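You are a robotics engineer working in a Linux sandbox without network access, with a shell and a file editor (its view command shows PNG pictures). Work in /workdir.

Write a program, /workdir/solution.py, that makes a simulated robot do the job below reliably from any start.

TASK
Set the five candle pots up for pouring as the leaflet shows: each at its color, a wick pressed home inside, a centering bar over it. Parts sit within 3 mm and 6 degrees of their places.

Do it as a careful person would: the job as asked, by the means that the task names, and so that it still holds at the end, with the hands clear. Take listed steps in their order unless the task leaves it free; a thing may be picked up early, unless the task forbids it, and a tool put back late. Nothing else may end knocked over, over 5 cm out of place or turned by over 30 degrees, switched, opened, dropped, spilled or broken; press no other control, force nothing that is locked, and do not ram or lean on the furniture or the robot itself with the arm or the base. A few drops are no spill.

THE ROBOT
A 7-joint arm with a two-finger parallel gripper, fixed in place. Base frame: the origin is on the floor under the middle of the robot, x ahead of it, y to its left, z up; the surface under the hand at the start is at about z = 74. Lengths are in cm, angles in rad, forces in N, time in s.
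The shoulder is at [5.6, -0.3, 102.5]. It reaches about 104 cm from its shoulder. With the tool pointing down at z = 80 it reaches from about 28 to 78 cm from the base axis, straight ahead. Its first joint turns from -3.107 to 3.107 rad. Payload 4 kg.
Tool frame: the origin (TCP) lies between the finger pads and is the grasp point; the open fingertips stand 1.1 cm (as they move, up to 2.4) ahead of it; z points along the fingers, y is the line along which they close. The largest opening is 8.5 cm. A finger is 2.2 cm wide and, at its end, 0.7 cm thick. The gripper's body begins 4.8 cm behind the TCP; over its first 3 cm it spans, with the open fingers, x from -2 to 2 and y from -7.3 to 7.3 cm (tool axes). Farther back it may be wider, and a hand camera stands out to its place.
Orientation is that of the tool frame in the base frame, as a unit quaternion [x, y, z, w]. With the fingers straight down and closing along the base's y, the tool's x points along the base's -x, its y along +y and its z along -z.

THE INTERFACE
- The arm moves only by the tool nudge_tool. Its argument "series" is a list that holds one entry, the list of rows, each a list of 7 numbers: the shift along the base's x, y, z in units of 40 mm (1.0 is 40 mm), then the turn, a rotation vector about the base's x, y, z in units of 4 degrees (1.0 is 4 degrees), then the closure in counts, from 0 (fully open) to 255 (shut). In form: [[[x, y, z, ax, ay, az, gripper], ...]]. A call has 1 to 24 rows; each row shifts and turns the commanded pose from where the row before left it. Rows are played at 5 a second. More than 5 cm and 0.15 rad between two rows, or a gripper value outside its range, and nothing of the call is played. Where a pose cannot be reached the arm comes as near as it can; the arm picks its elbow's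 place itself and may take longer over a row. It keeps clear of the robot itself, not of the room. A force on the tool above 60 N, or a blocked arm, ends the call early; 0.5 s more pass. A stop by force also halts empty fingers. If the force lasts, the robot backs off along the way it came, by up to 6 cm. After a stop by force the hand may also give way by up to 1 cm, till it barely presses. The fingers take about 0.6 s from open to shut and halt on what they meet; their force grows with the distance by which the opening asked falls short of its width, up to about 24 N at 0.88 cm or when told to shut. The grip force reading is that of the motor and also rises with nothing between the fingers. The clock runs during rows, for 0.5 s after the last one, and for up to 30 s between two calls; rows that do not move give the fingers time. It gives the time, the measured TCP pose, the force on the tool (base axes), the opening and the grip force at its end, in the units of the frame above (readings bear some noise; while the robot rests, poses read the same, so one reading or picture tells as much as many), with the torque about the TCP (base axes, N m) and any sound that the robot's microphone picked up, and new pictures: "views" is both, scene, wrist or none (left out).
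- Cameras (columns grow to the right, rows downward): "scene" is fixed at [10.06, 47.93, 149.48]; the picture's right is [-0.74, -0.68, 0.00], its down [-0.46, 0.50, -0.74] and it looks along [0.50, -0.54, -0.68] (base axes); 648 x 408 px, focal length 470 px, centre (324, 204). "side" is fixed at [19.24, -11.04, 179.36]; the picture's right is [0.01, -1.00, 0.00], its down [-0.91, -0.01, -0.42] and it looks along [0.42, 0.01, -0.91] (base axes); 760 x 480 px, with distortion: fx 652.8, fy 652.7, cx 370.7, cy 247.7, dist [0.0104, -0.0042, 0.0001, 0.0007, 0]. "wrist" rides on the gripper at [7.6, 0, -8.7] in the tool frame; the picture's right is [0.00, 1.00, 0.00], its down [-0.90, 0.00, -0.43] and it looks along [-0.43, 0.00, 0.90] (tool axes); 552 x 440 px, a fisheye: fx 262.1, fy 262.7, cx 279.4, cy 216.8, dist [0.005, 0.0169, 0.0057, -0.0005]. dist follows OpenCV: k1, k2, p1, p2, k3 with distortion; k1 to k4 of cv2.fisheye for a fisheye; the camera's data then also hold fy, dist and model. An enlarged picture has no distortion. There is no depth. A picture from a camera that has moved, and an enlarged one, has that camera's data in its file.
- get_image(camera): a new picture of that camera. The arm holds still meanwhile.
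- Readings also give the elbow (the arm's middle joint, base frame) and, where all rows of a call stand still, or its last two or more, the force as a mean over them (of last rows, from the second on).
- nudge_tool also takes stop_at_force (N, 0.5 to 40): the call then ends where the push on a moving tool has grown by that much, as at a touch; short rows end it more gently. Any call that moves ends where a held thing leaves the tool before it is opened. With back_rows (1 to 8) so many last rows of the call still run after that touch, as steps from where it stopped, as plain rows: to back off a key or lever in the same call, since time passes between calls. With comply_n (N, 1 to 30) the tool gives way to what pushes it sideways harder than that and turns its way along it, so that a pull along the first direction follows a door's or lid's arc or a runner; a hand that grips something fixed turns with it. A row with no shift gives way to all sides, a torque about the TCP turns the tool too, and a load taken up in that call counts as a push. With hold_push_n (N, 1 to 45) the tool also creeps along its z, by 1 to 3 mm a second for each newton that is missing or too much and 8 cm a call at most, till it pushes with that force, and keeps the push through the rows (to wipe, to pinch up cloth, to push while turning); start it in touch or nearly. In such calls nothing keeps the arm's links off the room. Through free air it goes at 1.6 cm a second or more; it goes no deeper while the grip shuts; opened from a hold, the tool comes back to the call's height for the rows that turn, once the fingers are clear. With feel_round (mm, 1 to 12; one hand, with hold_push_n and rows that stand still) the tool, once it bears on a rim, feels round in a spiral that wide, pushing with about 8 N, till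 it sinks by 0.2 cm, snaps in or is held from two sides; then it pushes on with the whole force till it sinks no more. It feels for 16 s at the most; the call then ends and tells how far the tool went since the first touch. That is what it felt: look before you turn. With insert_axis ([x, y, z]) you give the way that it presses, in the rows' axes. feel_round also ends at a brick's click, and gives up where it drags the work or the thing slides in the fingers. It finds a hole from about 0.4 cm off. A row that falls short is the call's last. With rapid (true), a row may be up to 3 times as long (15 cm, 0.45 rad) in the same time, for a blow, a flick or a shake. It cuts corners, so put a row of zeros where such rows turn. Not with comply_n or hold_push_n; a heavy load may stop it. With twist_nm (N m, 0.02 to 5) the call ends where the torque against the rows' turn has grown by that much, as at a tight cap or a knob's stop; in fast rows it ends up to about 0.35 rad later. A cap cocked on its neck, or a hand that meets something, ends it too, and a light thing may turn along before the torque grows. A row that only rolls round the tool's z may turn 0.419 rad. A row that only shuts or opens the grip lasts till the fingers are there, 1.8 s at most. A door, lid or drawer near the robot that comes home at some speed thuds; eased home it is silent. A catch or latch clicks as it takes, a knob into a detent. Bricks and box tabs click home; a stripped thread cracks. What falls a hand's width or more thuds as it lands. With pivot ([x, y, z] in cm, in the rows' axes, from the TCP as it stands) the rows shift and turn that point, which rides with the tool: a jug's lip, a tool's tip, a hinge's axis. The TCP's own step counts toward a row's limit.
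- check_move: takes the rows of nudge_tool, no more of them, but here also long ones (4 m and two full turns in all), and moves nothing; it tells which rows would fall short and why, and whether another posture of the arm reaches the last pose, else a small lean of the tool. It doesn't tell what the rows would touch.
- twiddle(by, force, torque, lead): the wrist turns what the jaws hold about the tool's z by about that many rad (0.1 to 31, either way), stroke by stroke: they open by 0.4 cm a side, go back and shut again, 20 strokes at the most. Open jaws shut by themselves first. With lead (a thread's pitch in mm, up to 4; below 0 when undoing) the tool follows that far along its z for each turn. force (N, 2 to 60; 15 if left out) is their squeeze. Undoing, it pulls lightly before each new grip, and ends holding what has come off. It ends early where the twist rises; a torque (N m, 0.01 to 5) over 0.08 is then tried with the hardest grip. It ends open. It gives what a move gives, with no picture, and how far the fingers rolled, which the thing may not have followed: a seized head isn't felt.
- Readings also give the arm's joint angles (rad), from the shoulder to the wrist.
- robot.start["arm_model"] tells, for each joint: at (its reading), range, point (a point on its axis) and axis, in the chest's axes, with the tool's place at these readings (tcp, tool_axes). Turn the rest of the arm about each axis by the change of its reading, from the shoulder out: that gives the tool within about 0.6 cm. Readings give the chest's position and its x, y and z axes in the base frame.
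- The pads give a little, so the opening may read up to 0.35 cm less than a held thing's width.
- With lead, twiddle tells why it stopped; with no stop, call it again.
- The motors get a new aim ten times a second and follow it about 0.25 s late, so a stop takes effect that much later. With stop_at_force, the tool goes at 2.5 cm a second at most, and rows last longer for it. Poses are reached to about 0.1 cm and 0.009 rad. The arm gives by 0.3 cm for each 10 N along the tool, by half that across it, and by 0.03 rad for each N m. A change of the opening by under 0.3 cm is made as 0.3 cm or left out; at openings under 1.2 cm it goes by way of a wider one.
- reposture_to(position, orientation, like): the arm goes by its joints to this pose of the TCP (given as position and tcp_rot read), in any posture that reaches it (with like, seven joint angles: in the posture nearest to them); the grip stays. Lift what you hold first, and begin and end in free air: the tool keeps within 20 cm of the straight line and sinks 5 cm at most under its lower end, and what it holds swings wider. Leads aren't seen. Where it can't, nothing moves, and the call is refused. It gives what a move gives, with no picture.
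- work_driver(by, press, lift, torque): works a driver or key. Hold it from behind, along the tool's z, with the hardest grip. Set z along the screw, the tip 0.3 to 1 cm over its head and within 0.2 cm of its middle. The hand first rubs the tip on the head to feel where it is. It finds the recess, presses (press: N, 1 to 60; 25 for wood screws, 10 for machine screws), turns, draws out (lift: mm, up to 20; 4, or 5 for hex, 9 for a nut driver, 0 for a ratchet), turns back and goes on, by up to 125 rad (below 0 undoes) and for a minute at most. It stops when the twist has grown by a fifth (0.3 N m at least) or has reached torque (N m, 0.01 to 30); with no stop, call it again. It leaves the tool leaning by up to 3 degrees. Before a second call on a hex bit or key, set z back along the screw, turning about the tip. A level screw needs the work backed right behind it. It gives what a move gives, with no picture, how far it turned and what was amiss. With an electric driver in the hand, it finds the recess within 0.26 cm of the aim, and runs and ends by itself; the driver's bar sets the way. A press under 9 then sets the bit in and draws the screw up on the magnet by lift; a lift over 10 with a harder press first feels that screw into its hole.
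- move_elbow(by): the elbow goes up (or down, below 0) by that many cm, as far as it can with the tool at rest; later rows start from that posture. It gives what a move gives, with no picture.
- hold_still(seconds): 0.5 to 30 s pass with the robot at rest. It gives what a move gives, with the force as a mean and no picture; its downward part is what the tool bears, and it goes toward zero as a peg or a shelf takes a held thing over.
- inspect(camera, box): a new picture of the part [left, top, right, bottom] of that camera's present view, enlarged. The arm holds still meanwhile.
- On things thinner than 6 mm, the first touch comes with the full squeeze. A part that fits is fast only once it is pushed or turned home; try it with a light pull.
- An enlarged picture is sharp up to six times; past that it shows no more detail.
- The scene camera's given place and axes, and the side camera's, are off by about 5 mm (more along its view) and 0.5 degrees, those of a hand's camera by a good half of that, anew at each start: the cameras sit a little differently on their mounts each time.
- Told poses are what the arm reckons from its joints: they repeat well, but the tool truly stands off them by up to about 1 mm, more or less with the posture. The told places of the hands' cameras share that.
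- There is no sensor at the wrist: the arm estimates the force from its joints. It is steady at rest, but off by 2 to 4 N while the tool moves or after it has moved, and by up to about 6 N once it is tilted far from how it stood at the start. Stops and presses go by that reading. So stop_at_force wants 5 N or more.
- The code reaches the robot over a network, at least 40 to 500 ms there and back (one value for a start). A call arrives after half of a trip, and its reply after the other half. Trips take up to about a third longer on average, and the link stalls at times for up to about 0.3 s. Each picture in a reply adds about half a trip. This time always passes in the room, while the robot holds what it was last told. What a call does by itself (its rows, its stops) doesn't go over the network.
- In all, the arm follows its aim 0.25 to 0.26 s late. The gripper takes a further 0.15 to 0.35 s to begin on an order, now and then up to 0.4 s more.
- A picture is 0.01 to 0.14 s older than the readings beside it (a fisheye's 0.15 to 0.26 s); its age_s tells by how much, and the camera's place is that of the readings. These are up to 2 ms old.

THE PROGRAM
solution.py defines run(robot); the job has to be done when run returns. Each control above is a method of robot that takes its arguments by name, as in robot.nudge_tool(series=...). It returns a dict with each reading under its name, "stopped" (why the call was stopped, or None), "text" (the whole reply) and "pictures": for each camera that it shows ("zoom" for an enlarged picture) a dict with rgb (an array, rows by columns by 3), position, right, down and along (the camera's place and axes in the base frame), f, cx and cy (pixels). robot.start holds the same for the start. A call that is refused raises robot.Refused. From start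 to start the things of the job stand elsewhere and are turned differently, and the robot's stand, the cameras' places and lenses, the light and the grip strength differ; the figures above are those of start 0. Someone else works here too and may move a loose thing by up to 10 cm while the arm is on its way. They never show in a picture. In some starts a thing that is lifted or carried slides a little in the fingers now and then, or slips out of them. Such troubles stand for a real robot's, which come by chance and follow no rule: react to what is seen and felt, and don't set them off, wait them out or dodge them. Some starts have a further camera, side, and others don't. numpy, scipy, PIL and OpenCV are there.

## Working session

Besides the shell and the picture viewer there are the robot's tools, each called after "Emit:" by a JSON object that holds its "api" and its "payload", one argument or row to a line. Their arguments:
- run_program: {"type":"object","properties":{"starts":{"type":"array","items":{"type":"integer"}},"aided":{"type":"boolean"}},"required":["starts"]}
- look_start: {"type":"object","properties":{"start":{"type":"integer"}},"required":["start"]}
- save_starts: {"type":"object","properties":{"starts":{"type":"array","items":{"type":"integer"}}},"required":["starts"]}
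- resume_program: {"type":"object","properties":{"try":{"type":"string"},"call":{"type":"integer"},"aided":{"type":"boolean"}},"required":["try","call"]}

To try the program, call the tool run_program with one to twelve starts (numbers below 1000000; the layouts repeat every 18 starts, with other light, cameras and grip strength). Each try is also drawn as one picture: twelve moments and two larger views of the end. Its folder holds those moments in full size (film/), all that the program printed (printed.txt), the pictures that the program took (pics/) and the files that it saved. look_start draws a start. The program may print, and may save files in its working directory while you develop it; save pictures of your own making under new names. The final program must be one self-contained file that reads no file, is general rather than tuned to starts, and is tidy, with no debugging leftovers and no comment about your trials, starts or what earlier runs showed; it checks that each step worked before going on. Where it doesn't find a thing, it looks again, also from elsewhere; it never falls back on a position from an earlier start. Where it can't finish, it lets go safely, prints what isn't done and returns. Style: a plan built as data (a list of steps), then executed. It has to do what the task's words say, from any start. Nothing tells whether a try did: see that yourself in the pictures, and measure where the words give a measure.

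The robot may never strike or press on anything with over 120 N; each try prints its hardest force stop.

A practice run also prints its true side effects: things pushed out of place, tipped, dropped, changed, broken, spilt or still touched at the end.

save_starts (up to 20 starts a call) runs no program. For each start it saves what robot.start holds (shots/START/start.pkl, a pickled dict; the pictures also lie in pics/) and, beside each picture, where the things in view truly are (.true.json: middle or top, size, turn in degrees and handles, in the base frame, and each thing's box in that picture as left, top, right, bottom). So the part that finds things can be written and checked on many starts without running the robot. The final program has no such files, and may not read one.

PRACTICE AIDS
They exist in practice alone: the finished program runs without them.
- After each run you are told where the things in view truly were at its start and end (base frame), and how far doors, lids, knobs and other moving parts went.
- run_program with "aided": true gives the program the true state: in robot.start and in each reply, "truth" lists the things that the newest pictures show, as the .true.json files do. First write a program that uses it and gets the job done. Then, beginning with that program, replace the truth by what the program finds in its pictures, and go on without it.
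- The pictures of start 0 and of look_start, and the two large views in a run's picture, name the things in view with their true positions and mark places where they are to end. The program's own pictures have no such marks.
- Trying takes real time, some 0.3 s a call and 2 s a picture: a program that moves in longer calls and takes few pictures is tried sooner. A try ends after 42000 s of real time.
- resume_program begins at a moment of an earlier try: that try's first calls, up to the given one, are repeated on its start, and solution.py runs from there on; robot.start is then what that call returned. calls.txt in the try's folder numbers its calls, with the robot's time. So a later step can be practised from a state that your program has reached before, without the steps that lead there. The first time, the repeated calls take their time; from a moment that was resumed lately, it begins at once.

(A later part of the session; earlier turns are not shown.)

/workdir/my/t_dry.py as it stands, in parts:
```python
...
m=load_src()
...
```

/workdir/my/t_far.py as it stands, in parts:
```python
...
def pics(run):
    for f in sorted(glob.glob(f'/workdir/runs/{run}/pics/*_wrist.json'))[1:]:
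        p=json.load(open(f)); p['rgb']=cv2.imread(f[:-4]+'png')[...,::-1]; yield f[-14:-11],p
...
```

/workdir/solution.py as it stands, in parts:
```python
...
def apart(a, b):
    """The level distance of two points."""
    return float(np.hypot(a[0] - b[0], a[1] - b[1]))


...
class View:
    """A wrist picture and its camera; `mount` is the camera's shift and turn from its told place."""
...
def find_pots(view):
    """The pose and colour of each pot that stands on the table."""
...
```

View /workdir/my/a.png

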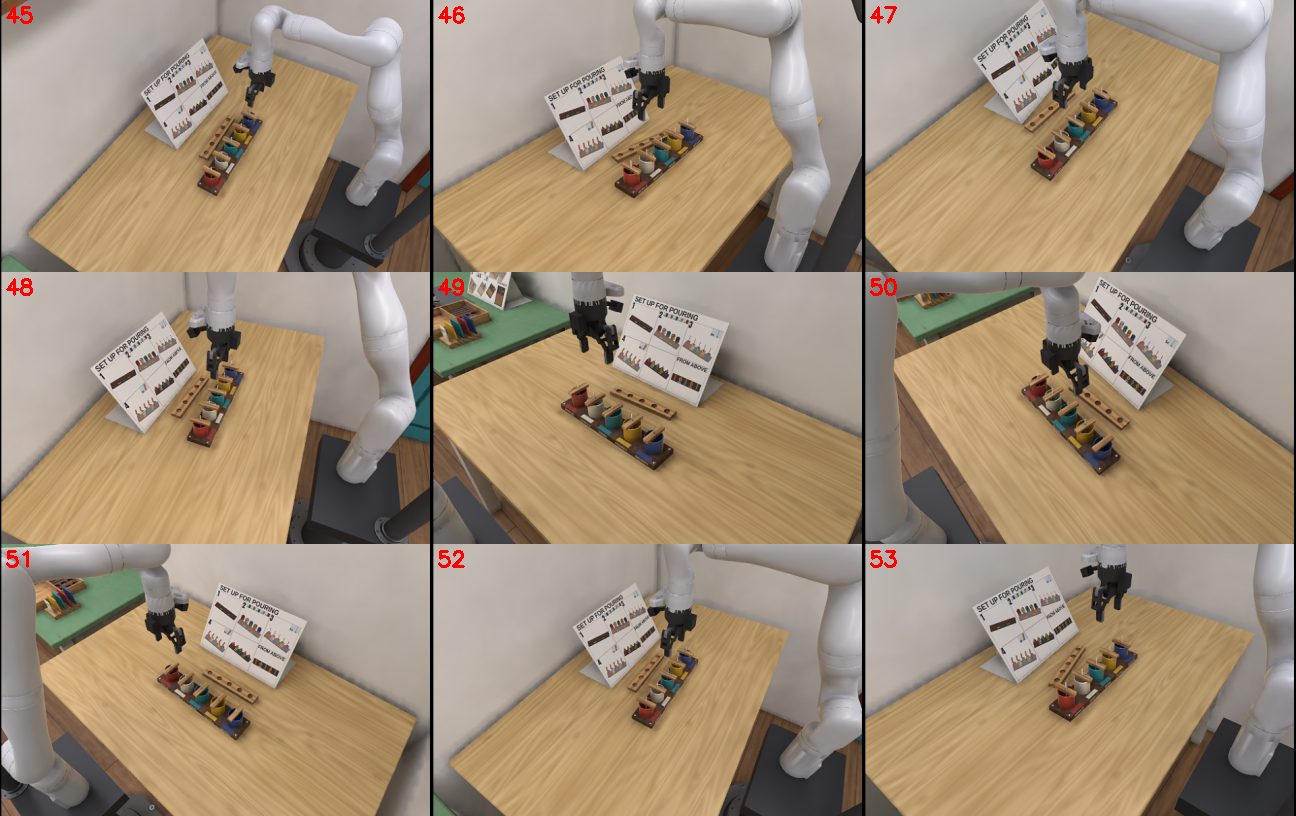

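Emit:
{"api": "run_program", "payload": {
  "starts": [1054,2055,3056,4057,5058,6059,7060,8061,9062,10063],
  "aided": false
}}

```text
start 1054: the program ran to its end; ended at 480 s after 246 calls; force stops 0; side effects: none; picture: runs/025_start1054/film.png
truly, at the start (base frame, cm): red candle pot middle [75.6, 26.2, 77.1], turned 7.0 degrees; centering bar middle [46.4, -35.3, 74.7], turned 75.0 degrees; cream candle pot middle [73.1, 17.9, 77.1], turned 103.0 degrees; centering bar middle [60.7, -39.0, 74.7], turned -155.0 degrees; teal candle pot middle [56.8, 16.2, 77.1], turned 146.0 degrees; centering bar middle [72.3, -40.6, 74.7], turned 1.0 degrees; yellow candle pot middle [71.7, 4.7, 77.1], turned -79.0 degrees; centering bar middle [49.9, -48.0, 74.7], turned -112.0 degrees; blue candle pot middle [62.0, 28.1, 77.1], turned 81.0 degrees; centering bar middle [57.9, -54.3, 74.7], turned 141.0 degrees; tabbed wick middle [72.6, -4.4, 79.5], turned -102.0 degrees; tabbed wick middle [71.5, -9.5, 79.5], turned -102.0 degrees; tabbed wick middle [70.4, -14.6, 79.5], turned -102.0 degrees; tabbed wick middle [69.3, -19.6, 79.5], turned -102.0 degrees; tabbed wick middle [68.3, -24.7, 79.5], turned -102.0 degrees; wick stand middle [70.4, -14.6, 74.8], turned -102.0 degrees
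truly, at the end (base frame, cm): red candle pot middle [59.7, 3.8, 77.9], turned -13.0 degrees; centering bar middle [59.8, 3.9, 81.4], turned 180.0 degrees; cream candle pot middle [59.7, -4.6, 77.9], turned 87.0 degrees; centering bar middle [59.7, -21.4, 81.4], turned -180.0 degrees; teal candle pot middle [59.7, -13.0, 77.9], turned 128.0 degrees; centering bar middle [59.5, -29.9, 81.4], turned 0.0 degrees; yellow candle pot middle [59.7, -21.5, 77.9], turned -82.0 degrees; centering bar middle [59.7, -4.6, 81.4], turned 0.0 degrees; blue candle pot middle [59.6, -29.9, 77.9], turned 54.0 degrees; centering bar middle [59.8, -13.0, 81.4], turned 180.0 degrees; tabbed wick middle [59.7, 3.8, 80.1], turned -108.0 degrees; tabbed wick middle [59.7, -4.6, 80.1], turned -96.0 degrees; tabbed wick middle [59.7, -13.0, 80.1], turned -89.0 degrees; tabbed wick middle [59.7, -21.5, 80.1], turned -84.0 degrees; tabbed wick middle [59.6, -29.9, 80.1], turned -72.0 degrees; wick stand middle [70.4, -14.3, 74.8], turned -102.0 degrees
All five pots are set up.

start 2055: the program ran to its end; ended at 576 s after 261 calls; force stops 0; side effects: none; picture: runs/025_start2055/film.png
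truly, at the start (base frame, cm): red candle pot middle [69.0, 22.5, 77.1], turned 79.0 degrees; centering bar middle [42.8, -37.9, 74.7], turned -130.0 degrees; cream candle pot middle [71.6, 13.8, 77.1], turned -85.0 degrees; centering bar middle [62.7, -40.9, 74.7], turned -109.0 degrees; teal candle pot middle [45.8, -0.2, 77.1], turned 16.0 degrees; centering bar middle [74.5, -32.5, 74.7], turned 71.0 degrees; yellow candle pot middle [76.4, 4.9, 77.1], turned -79.0 degrees; centering bar middle [52.1, -42.8, 74.7], turned -89.0 degrees; blue candle pot middle [41.3, 10.3, 77.1], turned -85.0 degrees; centering bar middle [71.2, -49.8, 74.7], turned 105.0 degrees; tabbed wick middle [73.3, -3.3, 79.5], turned -98.0 degrees; tabbed wick middle [72.6, -8.4, 79.5], turned -98.0 degrees; tabbed wick middle [71.9, -13.6, 79.5], turned -98.0 degrees; tabbed wick middle [71.2, -18.7, 79.5], turned -98.0 degrees; tabbed wick middle [70.4, -23.9, 79.5], turned -98.0 degrees; wick stand middle [71.9, -13.6, 74.8], turned -98.0 degrees
truly, at the end (base frame, cm): red candle pot middle [59.7, 3.8, 77.9], turned 59.0 degrees; centering bar middle [59.7, -13.0, 81.4], turned 0.0 degrees; cream candle pot middle [59.6, -4.6, 77.9], turned -97.0 degrees; centering bar middle [59.6, -4.6, 81.4], turned 0.0 degrees; teal candle pot middle [59.6, -12.9, 77.9], turned 18.0 degrees; centering bar middle [59.8, -29.9, 81.4], turned 0.0 degrees; yellow candle pot middle [59.7, -21.4, 77.9], turned -83.0 degrees; centering bar middle [59.7, 3.7, 81.4], turned 0.0 degrees; blue candle pot middle [59.7, -29.8, 77.9], turned -101.0 degrees; centering bar middle [59.7, -21.5, 81.4], turned -180.0 degrees; tabbed wick middle [59.7, 3.8, 80.1], turned -96.0 degrees; tabbed wick middle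 [59.6, -4.6, 80.1], turned -91.0 degrees; tabbed wick middle [59.6, -12.9, 80.1], turned -86.0 degrees; tabbed wick middle [59.7, -21.4, 80.1], turned -63.0 degrees; tabbed wick middle [59.7, -29.8, 80.1], turned -65.0 degrees; wick stand middle [71.8, -13.6, 74.8], turned -98.0 degrees
All five pots are set up.

start 3056: the program ran to its end; ended at 811 s after 354 calls; force stops 0; side effects: none; picture: runs/025_start3056/film.png
truly, at the start (base frame, cm): red candle pot middle [64.0, 37.2, 77.1], turned -173.0 degrees; centering bar middle [47.4, -9.8, 74.7], turned -31.0 degrees; cream candle pot middle [73.1, 35.4, 77.1], turned 116.0 degrees; centering bar middle [62.7, -27.3, 74.7], turned -81.0 degrees; teal candle pot middle [49.4, 39.9, 77.1], turned -171.0 degrees; centering bar middle [78.3, -13.0, 74.7], turned 118.0 degrees; yellow candle pot middle [71.0, 25.8, 77.1], turned -102.0 degrees; centering bar middle [50.8, -25.6, 74.7], turned -159.0 degrees; blue candle pot middle [57.1, 50.8, 77.1], turned 38.0 degrees; centering bar middle [74.2, -29.3, 74.7], turned 65.0 degrees; tabbed wick middle [71.3, 16.3, 79.5], turned -85.0 degrees; tabbed wick middle [71.8, 11.1, 79.5], turned -85.0 degrees; tabbed wick middle [72.2, 5.9, 79.5], turned -85.0 degrees; tabbed wick middle [72.7, 0.7, 79.5], turned -85.0 degrees; tabbed wick middle [73.1, -4.4, 79.5], turned -85.0 degrees; wick stand middle [72.2, 5.9, 74.8], turned -85.0 degrees
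truly, at the end (base frame, cm): red candle pot middle [59.6, 23.7, 77.9], turned 156.0 degrees; centering bar middle [59.6, 23.8, 81.4], turned 0.0 degrees; cream candle pot middle [59.6, 15.4, 77.9], turned 92.0 degrees; centering bar middle [59.7, 15.4, 81.4], turned 0.0 degrees; teal candle pot middle [59.7, 7.0, 77.9], turned 146.0 degrees; centering bar middle [59.8, -1.4, 81.4], turned -180.0 degrees; yellow candle pot middle [59.7, -1.4, 77.9], turned -123.0 degrees; centering bar middle [59.8, 7.0, 81.4], turned -180.0 degrees; blue candle pot middle [59.6, -9.8, 77.9], turned -7.0 degrees; centering bar middle [59.8, -9.8, 81.4], turned 0.0 degrees; tabbed wick middle [59.6, -9.8, 80.1], turned -138.0 degrees; tabbed wick middle [59.6, 23.7, 80.1], turned -97.0 degrees; tabbed wick middle [59.6, 15.4, 80.1], turned -90.0 degrees; tabbed wick middle [59.7, -1.4, 80.1], turned -84.0 degrees; tabbed wick middle [59.7, 7.0, 80.1], turned -4.0 degrees; wick stand middle [72.2, 6.1, 74.8], turned -85.0 degrees
Trouble: stopped in row 5: the held thing left the tool; the commanded pose is now the measured one
Trouble: stopped in row 5: the held thing left the tool; the commanded pose is now the measured one
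All five pots are set up.

start 4057: the program ran to its end; ended at 722 s after 327 calls; force stops 0; side effects: none; picture: runs/025_start4057/film.png
truly, at the start (base frame, cm): red candle pot middle [76.8, 41.0, 77.1], turned -97.0 degrees; centering bar middle [39.4, -8.6, 74.7], turned -122.0 degrees; cream candle pot middle [67.9, 33.9, 77.1], turned -82.0 degrees; centering bar middle [44.9, -26.0, 74.7], turned -161.0 degrees; teal candle pot middle [45.1, 22.6, 77.1], turned -121.0 degrees; centering bar middle [76.2, -17.8, 74.7], turned 170.0 degrees; yellow candle pot middle [70.3, 23.6, 77.1], turned 68.0 degrees; centering bar middle [59.3, -38.2, 74.7], turned -98.0 degrees; blue candle pot middle [57.7, 44.4, 77.1], turned 57.0 degrees; centering bar middle [77.2, -39.2, 74.7], turned 71.0 degrees; tabbed wick middle [69.3, 8.6, 79.5], turned -79.0 degrees; tabbed wick middle [70.3, 3.5, 79.5], turned -79.0 degrees; tabbed wick middle [71.3, -1.6, 79.5], turned -79.0 degrees; tabbed wick middle [72.3, -6.7, 79.5], turned -79.0 degrees; tabbed wick middle [73.2, -11.8, 79.5], turned -79.0 degrees; wick stand middle [71.3, -1.6, 74.8], turned -79.0 degrees
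truly, at the end (base frame, cm): red candle pot middle [59.6, 23.8, 77.9], turned -126.0 degrees; centering bar middle [59.8, 6.9, 81.4], turned 180.0 degrees; cream candle pot middle [59.6, 15.4, 77.9], turned -110.0 degrees; centering bar middle [59.7, 15.3, 81.4], turned 180.0 degrees; teal candle pot middle [59.7, 6.9, 77.9], turned -152.0 degrees; centering bar middle [59.6, -1.5, 81.4], turned -180.0 degrees; yellow candle pot middle [59.5, -1.5, 77.9], turned 52.0 degrees; centering bar middle [59.6, 23.8, 81.4], turned 0.0 degrees; blue candle pot middle [59.6, -9.8, 77.9], turned 16.0 degrees; centering bar middle [59.7, -9.7, 81.4], turned 0.0 degrees; tabbed wick middle [59.6, 23.8, 80.1], turned -86.0 degrees; tabbed wick middle [59.6, 15.4, 80.1], turned -65.0 degrees; tabbed wick middle [59.7, 6.9, 80.1], turned -67.0 degrees; tabbed wick middle [59.5, -1.5, 80.1], turned -70.0 degrees; tabbed wick middle [59.6, -9.8, 80.1], turned -69.0 degrees; wick stand middle [71.3, -1.6, 74.8], turned -79.0 degrees
Trouble: stopped in row 10: the held thing left the tool; the commanded pose is now the measured one
Trouble: stopped in row 19: the held thing left the tool; the commanded pose is now the measured one
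All five pots are set up.

start 5058: the program ran to its end; ended at 555 s after 274 calls; force stops 0; side effects: none; picture: runs/025_start5058/film.png
truly, at the start (base frame, cm): red candle pot middle [77.6, 29.6, 77.1], turned 59.0 degrees; centering bar middle [45.1, -27.8, 74.7], turned -28.0 degrees; cream candle pot middle [67.4, 23.0, 77.1], turned 137.0 degrees; centering bar middle [52.5, -35.8, 74.7], turned -59.0 degrees; teal candle pot middle [46.2, 19.5, 77.1], turned -29.0 degrees; centering bar middle [70.2, -29.7, 74.7], turned 84.0 degrees; yellow candle pot middle [70.0, 11.3, 77.1], turned -116.0 degrees; centering bar middle [64.3, -54.2, 74.7], turned -155.0 degrees; blue candle pot middle [53.0, 29.3, 77.1], turned 149.0 degrees; centering bar middle [58.9, -46.7, 74.7], turned -176.0 degrees; tabbed wick middle [69.4, 1.1, 79.5], turned -80.0 degrees; tabbed wick middle [70.3, -4.1, 79.5], turned -80.0 degrees; tabbed wick middle [71.3, -9.2, 79.5], turned -80.0 degrees; tabbed wick middle [72.2, -14.3, 79.5], turned -80.0 degrees; tabbed wick middle [73.2, -19.4, 79.5], turned -80.0 degrees; wick stand middle [71.3, -9.2, 74.8], turned -80.0 degrees
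truly, at the end (base frame, cm): red candle pot middle [59.6, 8.8, 77.9], turned 37.0 degrees; centering bar middle [59.7, 8.8, 81.4], turned 0.0 degrees; cream candle pot middle [59.6, 0.4, 77.9], turned 117.0 degrees; centering bar middle [59.7, 0.3, 81.4], turned 0.0 degrees; teal candle pot middle [59.7, -8.0, 77.9], turned -55.0 degrees; centering bar middle [59.7, -16.4, 81.4], turned 180.0 degrees; yellow candle pot middle [59.6, -16.4, 77.9], turned -126.0 degrees; centering bar middle [59.7, -24.9, 81.4], turned 180.0 degrees; blue candle pot middle [59.7, -24.8, 77.9], turned 119.0 degrees; centering bar middle [59.7, -8.0, 81.4], turned 180.0 degrees; tabbed wick middle [59.6, 8.8, 80.1], turned -72.0 degrees; tabbed wick middle [59.6, 0.4, 80.1], turned -67.0 degrees; tabbed wick middle [59.7, -8.0, 80.1], turned -71.0 degrees; tabbed wick middle [59.6, -16.4, 80.1], turned -68.0 degrees; tabbed wick middle [59.7, -24.8, 80.1], turned -63.0 degrees; wick stand middle [71.3, -9.2, 74.8], turned -80.0 degrees
Trouble: the fingers did not close on the pot
All five pots are set up.

start 6059: the program ran to its end; ended at 553 s after 277 calls; force stops 0; side effects: none; picture: runs/025_start6059/film.png
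truly, at the start (base frame, cm): red candle pot middle [69.0, 38.8, 77.1], turned 107.0 degrees; centering bar middle [43.8, -23.1, 74.7], turned 113.0 degrees; cream candle pot middle [72.0, 22.1, 77.1], turned -34.0 degrees; centering bar middle [69.4, -29.4, 74.7], turned 0.0 degrees; teal candle pot middle [49.9, 18.7, 77.1], turned -127.0 degrees; centering bar middle [67.5, -46.6, 74.7], turned -66.0 degrees; yellow candle pot middle [76.9, 10.0, 77.1], turned -12.0 degrees; centering bar middle [41.2, -38.9, 74.7], turned 101.0 degrees; blue candle pot middle [55.9, 38.2, 77.1], turned -1.0 degrees; centering bar middle [48.4, -45.2, 74.7], turned 52.0 degrees; tabbed wick middle [75.0, -0.9, 79.5], turned -92.0 degrees; tabbed wick middle [74.8, -6.1, 79.5], turned -92.0 degrees; tabbed wick middle [74.6, -11.3, 79.5], turned -92.0 degrees; tabbed wick middle [74.4, -16.5, 79.5], turned -92.0 degrees; tabbed wick middle [74.2, -21.7, 79.5], turned -92.0 degrees
truly, at the end (base frame, cm): red candle pot middle [59.6, 8.7, 77.9], turned 76.0 degrees; centering bar middle [59.8, -8.1, 81.4], turned 180.0 degrees; cream candle pot middle [59.6, 0.3, 77.9], turned -46.0 degrees; centering bar middle [59.7, 8.8, 81.4], turned 0.0 degrees; teal candle pot middle [59.6, -8.0, 77.9], turned -150.0 degrees; centering bar middle [59.6, -24.8, 81.4], turned 0.0 degrees; yellow candle pot middle [59.7, -16.4, 77.9], turned -21.0 degrees; centering bar middle [59.7, 0.3, 81.4], turned -180.0 degrees; blue candle pot middle [59.6, -24.7, 77.9], turned -36.0 degrees; centering bar middle [59.7, -16.4, 81.4], turned -180.0 degrees; tabbed wick middle [59.6, 8.7, 80.1], turned -92.0 degrees; tabbed wick middle [59.6, 0.3, 80.1], turned -86.0 degrees; tabbed wick middle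 [59.6, -8.0, 80.1], turned -81.0 degrees; tabbed wick middle [59.7, -16.4, 80.1], turned -69.0 degrees; tabbed wick middle [59.6, -24.7, 80.1], turned -70.0 degrees; wick stand middle [74.6, -11.3, 74.8], turned -92.0 degrees
Trouble: the fingers did not close on the pot
All five pots are set up.

start 7060: the program ran to its end; ended at 649 s after 303 calls; force stops 0; side effects: none; picture: runs/025_start7060/film.png
truly, at the start (base frame, cm): red candle pot middle [68.8, 35.8, 77.1], turned 142.0 degrees; centering bar middle [51.5, -30.0, 74.7], turned -18.0 degrees; cream candle pot middle [71.6, 25.0, 77.1], turned 55.0 degrees; centering bar middle [61.9, -31.8, 74.7], turned -114.0 degrees; teal candle pot middle [58.8, 25.2, 77.1], turned 25.0 degrees; centering bar middle [70.0, -32.1, 74.7], turned 175.0 degrees; yellow candle pot middle [73.8, 15.6, 77.1], turned -140.0 degrees; centering bar middle [68.3, -49.5, 74.7], turned 93.0 degrees; blue candle pot middle [57.8, 41.2, 77.1], turned -112.0 degrees; centering bar middle [50.1, -44.5, 74.7], turned 45.0 degrees; tabbed wick middle [72.5, 6.6, 79.5], turned -90.0 degrees; tabbed wick middle [72.6, 1.4, 79.5], turned -90.0 degrees; tabbed wick middle [72.6, -3.8, 79.5], turned -90.0 degrees; tabbed wick middle [72.6, -9.0, 79.5], turned -90.0 degrees; tabbed wick middle [72.7, -14.2, 79.5], turned -90.0 degrees; wick stand middle [72.6, -3.8, 74.8], turned -90.0 degrees
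truly, at the end (base frame, cm): red candle pot middle [59.6, 13.8, 77.9], turned 119.0 degrees; centering bar middle [59.7, 13.7, 81.4], turned 0.0 degrees; cream candle pot middle [59.5, 5.3, 77.9], turned 34.0 degrees; centering bar middle [59.7, -3.1, 81.4], turned 0.0 degrees; teal candle pot middle [59.6, -3.0, 77.9], turned 0.0 degrees; centering bar middle [59.6, 5.2, 81.4], turned 180.0 degrees; yellow candle pot middle [59.7, -11.4, 77.9], turned -153.0 degrees; centering bar middle [59.7, -19.9, 81.4], turned 180.0 degrees; blue candle pot middle [59.6, -19.9, 77.9], turned -150.0 degrees; centering bar middle [59.8, -11.4, 81.4], turned 180.0 degrees; tabbed wick middle [59.5, 5.3, 80.1], turned -96.0 degrees; tabbed wick middle [59.6, 13.8, 80.1], turned -109.0 degrees; tabbed wick middle [59.6, -3.0, 80.1], turned -85.0 degrees; tabbed wick middle [59.7, -11.4, 80.1], turned -70.0 degrees; tabbed wick middle [59.6, -19.9, 80.1], turned -72.0 degrees; wick stand middle [72.6, -3.9, 74.8], turned -89.0 degrees
Trouble: the fingers did not close on the pot
Trouble: stopped in row 6: the held thing left the tool; the commanded pose is now the measured one
All five pots are set up.

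start 8061: the program ran to its end; ended at 566 s after 276 calls; force stops 0; side effects: none; picture: runs/025_start8061/film.png
truly, at the start (base frame, cm): red candle pot middle [86.4, 33.3, 77.1], turned -63.0 degrees; centering bar middle [45.4, -21.7, 74.7], turned 174.0 degrees; cream candle pot middle [66.4, 20.0, 77.1], turned -157.0 degrees; centering bar middle [65.2, -36.5, 74.7], turned 6.0 degrees; teal candle pot middle [56.7, 20.0, 77.1], turned -112.0 degrees; centering bar middle [80.6, -34.8, 74.7], turned 138.0 degrees; yellow candle pot middle [71.2, 6.3, 77.1], turned -85.0 degrees; centering bar middle [43.2, -37.2, 74.7], turned 172.0 degrees; blue candle pot middle [46.6, 37.2, 77.1], turned 108.0 degrees; centering bar middle [70.8, -51.6, 74.7], turned -37.0 degrees; tabbed wick middle [71.9, -1.8, 79.5], turned -87.0 degrees; tabbed wick middle [72.2, -7.0, 79.5], turned -87.0 degrees; tabbed wick middle [72.5, -12.2, 79.5], turned -87.0 degrees; tabbed wick middle [72.8, -17.4, 79.5], turned -87.0 degrees; tabbed wick middle [73.1, -22.5, 79.5], turned -87.0 degrees
truly, at the end (base frame, cm): red candle pot middle [59.5, 8.7, 77.9], turned -65.0 degrees; centering bar middle [59.7, 8.7, 81.4], turned 180.0 degrees; cream candle pot middle [59.7, 0.4, 77.9], turned -175.0 degrees; centering bar middle [59.8, -8.0, 81.4], turned 0.0 degrees; teal candle pot middle [59.7, -8.0, 77.9], turned -134.0 degrees; centering bar middle [59.6, -25.0, 81.4], turned 180.0 degrees; yellow candle pot middle [59.7, -16.4, 77.9], turned -61.0 degrees; centering bar middle [59.8, 0.3, 81.4], turned 179.0 degrees; blue candle pot middle [59.6, -24.9, 77.9], turned 65.0 degrees; centering bar middle [59.7, -16.5, 81.4], turned -1.0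 degrees; tabbed wick middle [59.5, 8.7, 80.1], turned -78.0 degrees; tabbed wick middle [59.7, 0.4, 80.1], turned -77.0 degrees; tabbed wick middle [59.7, -8.0, 80.1], turned -66.0 degrees; tabbed wick middle [59.7, -16.4, 80.1], turned -72.0 degrees; tabbed wick middle [59.6, -24.9, 80.1], turned -68.0 degrees; wick stand middle [72.5, -12.2, 74.8], turned -87.0 degrees
Trouble: the pot is not where it should be in the fingers
All five pots are set up.

start 9062: the program ran to its end; ended at 578 s after 257 calls; force stops 0; side effects: none; picture: runs/025_start9062/film.png
truly, at the start (base frame, cm): red candle pot middle [79.5, 38.0, 77.1], turned -45.0 degrees; centering bar middle [47.0, -29.6, 74.7], turned -87.0 degrees; cream candle pot middle [74.7, 21.9, 77.1], turned -142.0 degrees; centering bar middle [73.5, -21.9, 74.7], turned 3.0 degrees; teal candle pot middle [50.8, 25.1, 77.1], turned 99.0 degrees; centering bar middle [72.3, -39.5, 74.7], turned 122.0 degrees; yellow candle pot middle [76.7, 10.1, 77.1], turned -179.0 degrees; centering bar middle [54.4, -40.5, 74.7], turned 161.0 degrees; blue candle pot middle [42.4, 35.0, 77.1], turned 161.0 degrees; centering bar middle [60.3, -52.9, 74.7], turned 43.0 degrees; tabbed wick middle [68.9, 4.6, 79.5], turned -89.0 degrees; tabbed wick middle [69.0, -0.6, 79.5], turned -89.0 degrees; tabbed wick middle [69.1, -5.8, 79.5], turned -89.0 degrees; tabbed wick middle [69.2, -11.0, 79.5], turned -89.0 degrees; tabbed wick middle [69.4, -16.2, 79.5], turned -89.0 degrees
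truly, at the end (base frame, cm): red candle pot middle [59.5, 13.8, 77.9], turned -73.0 degrees; centering bar middle [59.8, 5.4, 81.4], turned 0.0 degrees; cream candle pot middle [59.6, 5.4, 77.9], turned -160.0 degrees; centering bar middle [59.6, -11.3, 81.4], turned 0.0 degrees; teal candle pot middle [59.6, -2.9, 77.9], turned 69.0 degrees; centering bar middle [59.5, -2.9, 81.4], turned 180.0 degrees; yellow candle pot middle [59.6, -11.4, 77.9], turned 172.0 degrees; centering bar middle [59.6, 13.7, 81.4], turned 180.0 degrees; blue candle pot middle [59.6, -19.8, 77.9], turned 117.0 degrees; centering bar middle [59.7, -19.8, 81.4], turned 0.0 degrees; tabbed wick middle [59.5, 13.8, 80.1], turned -94.0 degrees; tabbed wick middle [59.6, 5.4, 80.1], turned -87.0 degrees; tabbed wick middle [59.6, -2.9, 80.1], turned -81.0 degrees; tabbed wick middle [59.6, -11.4, 80.1], turned -65.0 degrees; tabbed wick middle [59.6, -19.8, 80.1], turned -67.0 degrees; wick stand middle [69.1, -5.8, 74.8], turned -89.0 degrees
All five pots are set up.

start 10063: the program ran to its end; ended at 543 s after 248 calls; force stops 0; side effects: none; picture: runs/025_start10063/film.png
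truly, at the start (base frame, cm): red candle pot middle [74.6, 43.2, 77.1], turned -84.0 degrees; centering bar middle [40.4, -7.0, 74.7], turned 78.0 degrees; cream candle pot middle [73.3, 34.2, 77.1], turned -55.0 degrees; centering bar middle [63.8, -20.6, 74.7], turned -115.0 degrees; teal candle pot middle [47.6, 32.2, 77.1], turned -46.0 degrees; centering bar middle [73.1, -25.6, 74.7], turned -137.0 degrees; yellow candle pot middle [71.0, 22.8, 77.1], turned -79.0 degrees; centering bar middle [45.9, -25.9, 74.7], turned -97.0 degrees; blue candle pot middle [63.8, 42.0, 77.1], turned 116.0 degrees; centering bar middle [61.9, -30.3, 74.7], turned 19.0 degrees; tabbed wick middle [74.3, 11.1, 79.5], turned -94.0 degrees; tabbed wick middle [73.9, 5.9, 79.5], turned -94.0 degrees; tabbed wick middle [73.5, 0.8, 79.5], turned -94.0 degrees; tabbed wick middle [73.2, -4.4, 79.5], turned -94.0 degrees; tabbed wick middle [72.8, -9.6, 79.5], turned -94.0 degrees
truly, at the end (base frame, cm): red candle pot middle [59.6, 23.8, 77.9], turned -116.0 degrees; centering bar middle [59.6, 6.9, 81.4], turned -180.0 degrees; cream candle pot middle [59.6, 15.3, 77.9], turned -78.0 degrees; centering bar middle [59.6, -1.5, 81.4], turned -180.0 degrees; teal candle pot middle [59.6, 6.9, 77.9], turned -77.0 degrees; centering bar middle [59.8, -9.9, 81.4], turned -180.0 degrees; yellow candle pot middle [59.6, -1.5, 77.9], turned -96.0 degrees; centering bar middle [59.6, 15.2, 81.4], turned 0.0 degrees; blue candle pot middle [59.7, -9.8, 77.9], turned 80.0 degrees; centering bar middle [59.7, 23.9, 81.4], turned 0.0 degrees; tabbed wick middle [59.6, 23.8, 80.1], turned -116.0 degrees; tabbed wick middle [59.6, 15.3, 80.1], turned -101.0 degrees; tabbed wick middle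 [59.6, 6.9, 80.1], turned -96.0 degrees; tabbed wick middle [59.6, -1.5, 80.1], turned -91.0 degrees; tabbed wick middle [59.7, -9.8, 80.1], turned -85.0 degrees; wick stand middle [73.5, 0.8, 74.8], turned -94.0 degrees
All five pots are set up.
```

```bash
cd /workdir && cmp solution.py runs/025_start10063/solution.py && cd my && cat > t_tmp.py <<'E'
from t_far import *
for s in (5058,6059,7060):
    seen={}
    for n,p in pics(f'025_start{s}'):
        v=m.View(p,np.zeros(6))
        for q,c in m.find_pots(v):
            if m.apart(q.origin,v.camera.origin)<22 and abs(q.origin[0]-59.6)>0.8 or (m.apart(q.origin,v.camera.origin)<22 and q.origin[1]>26):
                L=seen.setdefault(c,[])
                if not L or m.apart(L[-1][1],q.origin)>2: L.append((n,q.origin[:2].round(1).tolist()))
                else: L[-1]=(n,L[-1][1])
    print(s,{c:L for c,L in seen.items() if len(L)>1})
def zooms(s):
    fs=sorted(glob.glob(f'/workdir/runs/025_start{s}/pics/*.png'))[3:]
    k=[f.endswith('zoom.png') for f in fs]; out=[]; i=14
    while i<len(fs)-2:   # the close looks at a stray part come as runs of zooms after runs of whole pictures
        if all(k[i:i+3]) and not any(k[i-3:i]): out.append(fs[i+1]); i+=3
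        i+=1
    return out
ims=[]
for s in (3056,4057,7060,8061):
    for f in zooms(s):
        im=cv2.resize(cv2.imread(f),(250,250),interpolation=cv2.INTER_AREA); cv2.putText(im,f'{s} {f[-12:-9]}',(5,20),0,0.6,(0,0,255),2); ims.append(im)
ims+=[ims[0]*0]*(-len(ims)%5)
cv2.imwrite('a.png',np.vstack([np.hstack(ims[i:i+5]) for i in range(0,len(ims),5)])); print(len(ims))
print([f[-13:-4] for f in sorted(glob.glob('/workdir/runs/025_start8061/pics/*.png'))][26:42])
E
python t_tmp.py
```

```text
5058 {'blue': [('054', [53.1, 29.5]), ('126', [61.0, 31.7])]}
6059 {'cream': [('075', [71.6, 22.4]), ('132', [78.2, 19.3])]}
7060 {'teal': [('037', [58.8, 25.2]), ('180', [58.6, -3.0])], 'red': [('106', [68.8, 35.8]), ('134', [68.8, 28.1])], 'cream': [('092', [71.6, 25.0]), ('241', [58.6, 5.5])], 'yellow': [('073', [73.8, 15.5]), ('164', [58.7, -11.4])]}
15
['/105_zoom', '107_wrist', '/114_zoom', '124_wrist', '126_wrist', '129_wrist', '/131_zoom', '/133_zoom', '/136_zoom', '138_wrist', '/144_zoom', '/152_zoom', '155_wrist', '/161_zoom', '/162_zoom', '/169_zoom']
```

View /workdir/my/a.png

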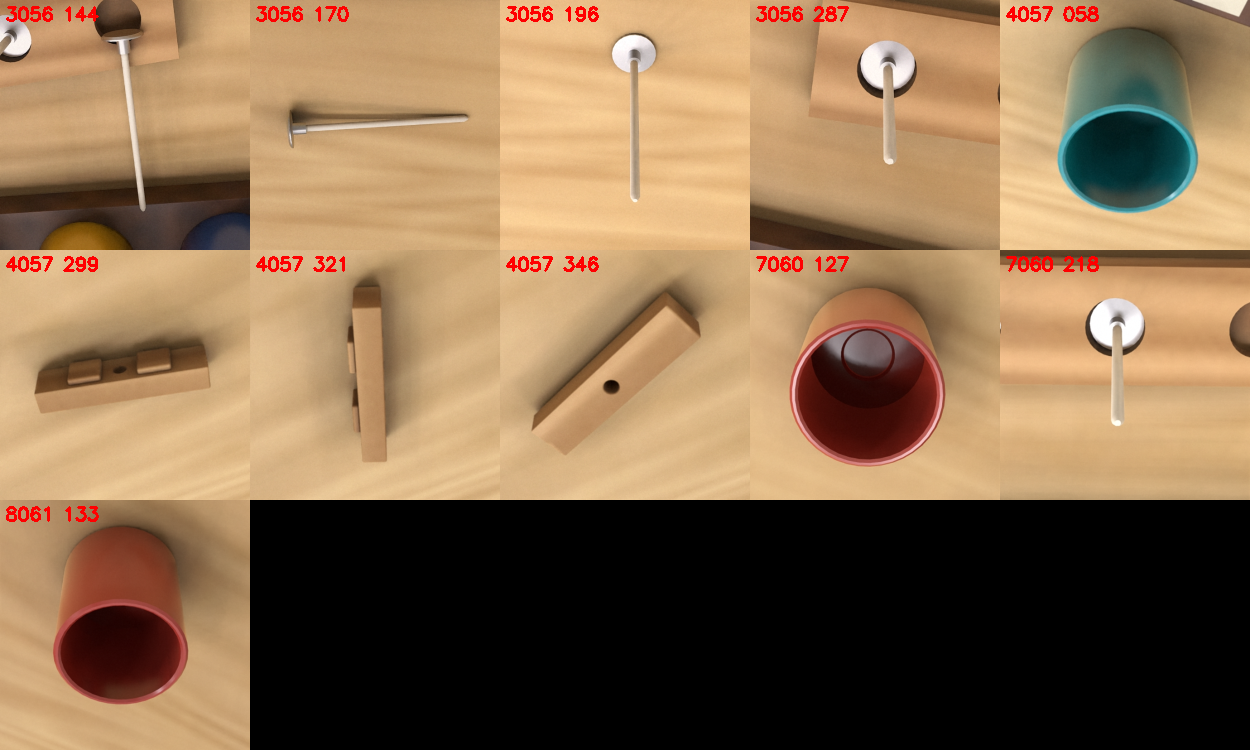

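```bash
cd /workdir && python - <<'E'
import cv2,numpy as np
d='runs/025_start8061/pics/'
ims=[cv2.imread(d+f+'_zoom.png') for f in ('114','144')]
cv2.imwrite('my/a.png',np.hstack([cv2.resize(i,(int(i.shape[1]*420/i.shape[0]),420)) for i in ims]))
E
cmp solution.py runs/025_start1054/solution.py && cmp solution.py runs/024_start45/solution.py && echo same; grep -n "open(\|pickle\|truth\|debug\|sleep\|imwrite\|imread" solution.py; grep -n "^import\|^from\|print(" solution.py; awk 'length>120' solution.py | wc -l
```

```text
same
6:import itertools
7:from collections import Counter, namedtuple
8:from dataclasses import dataclass
9:from functools import cached_property
11:import cv2
12:import numpy as np
13:from scipy import ndimage
14:from scipy.optimize import least_squares
15:from scipy.spatial.transform import Rotation
1515:            print(f"Trouble: {trouble}")
1681:        print("Nothing is done: the board was not found.")
1687:    print(f"Not done: {'; '.join(undone)}." if undone else "All five pots are set up.")
0
```

View /workdir/my/a.png

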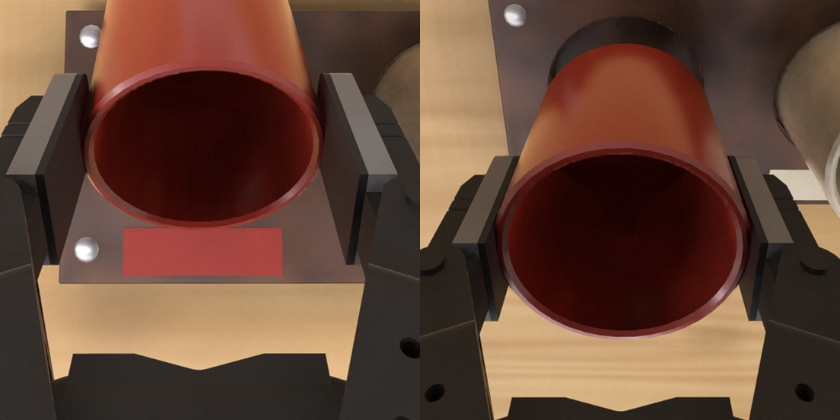

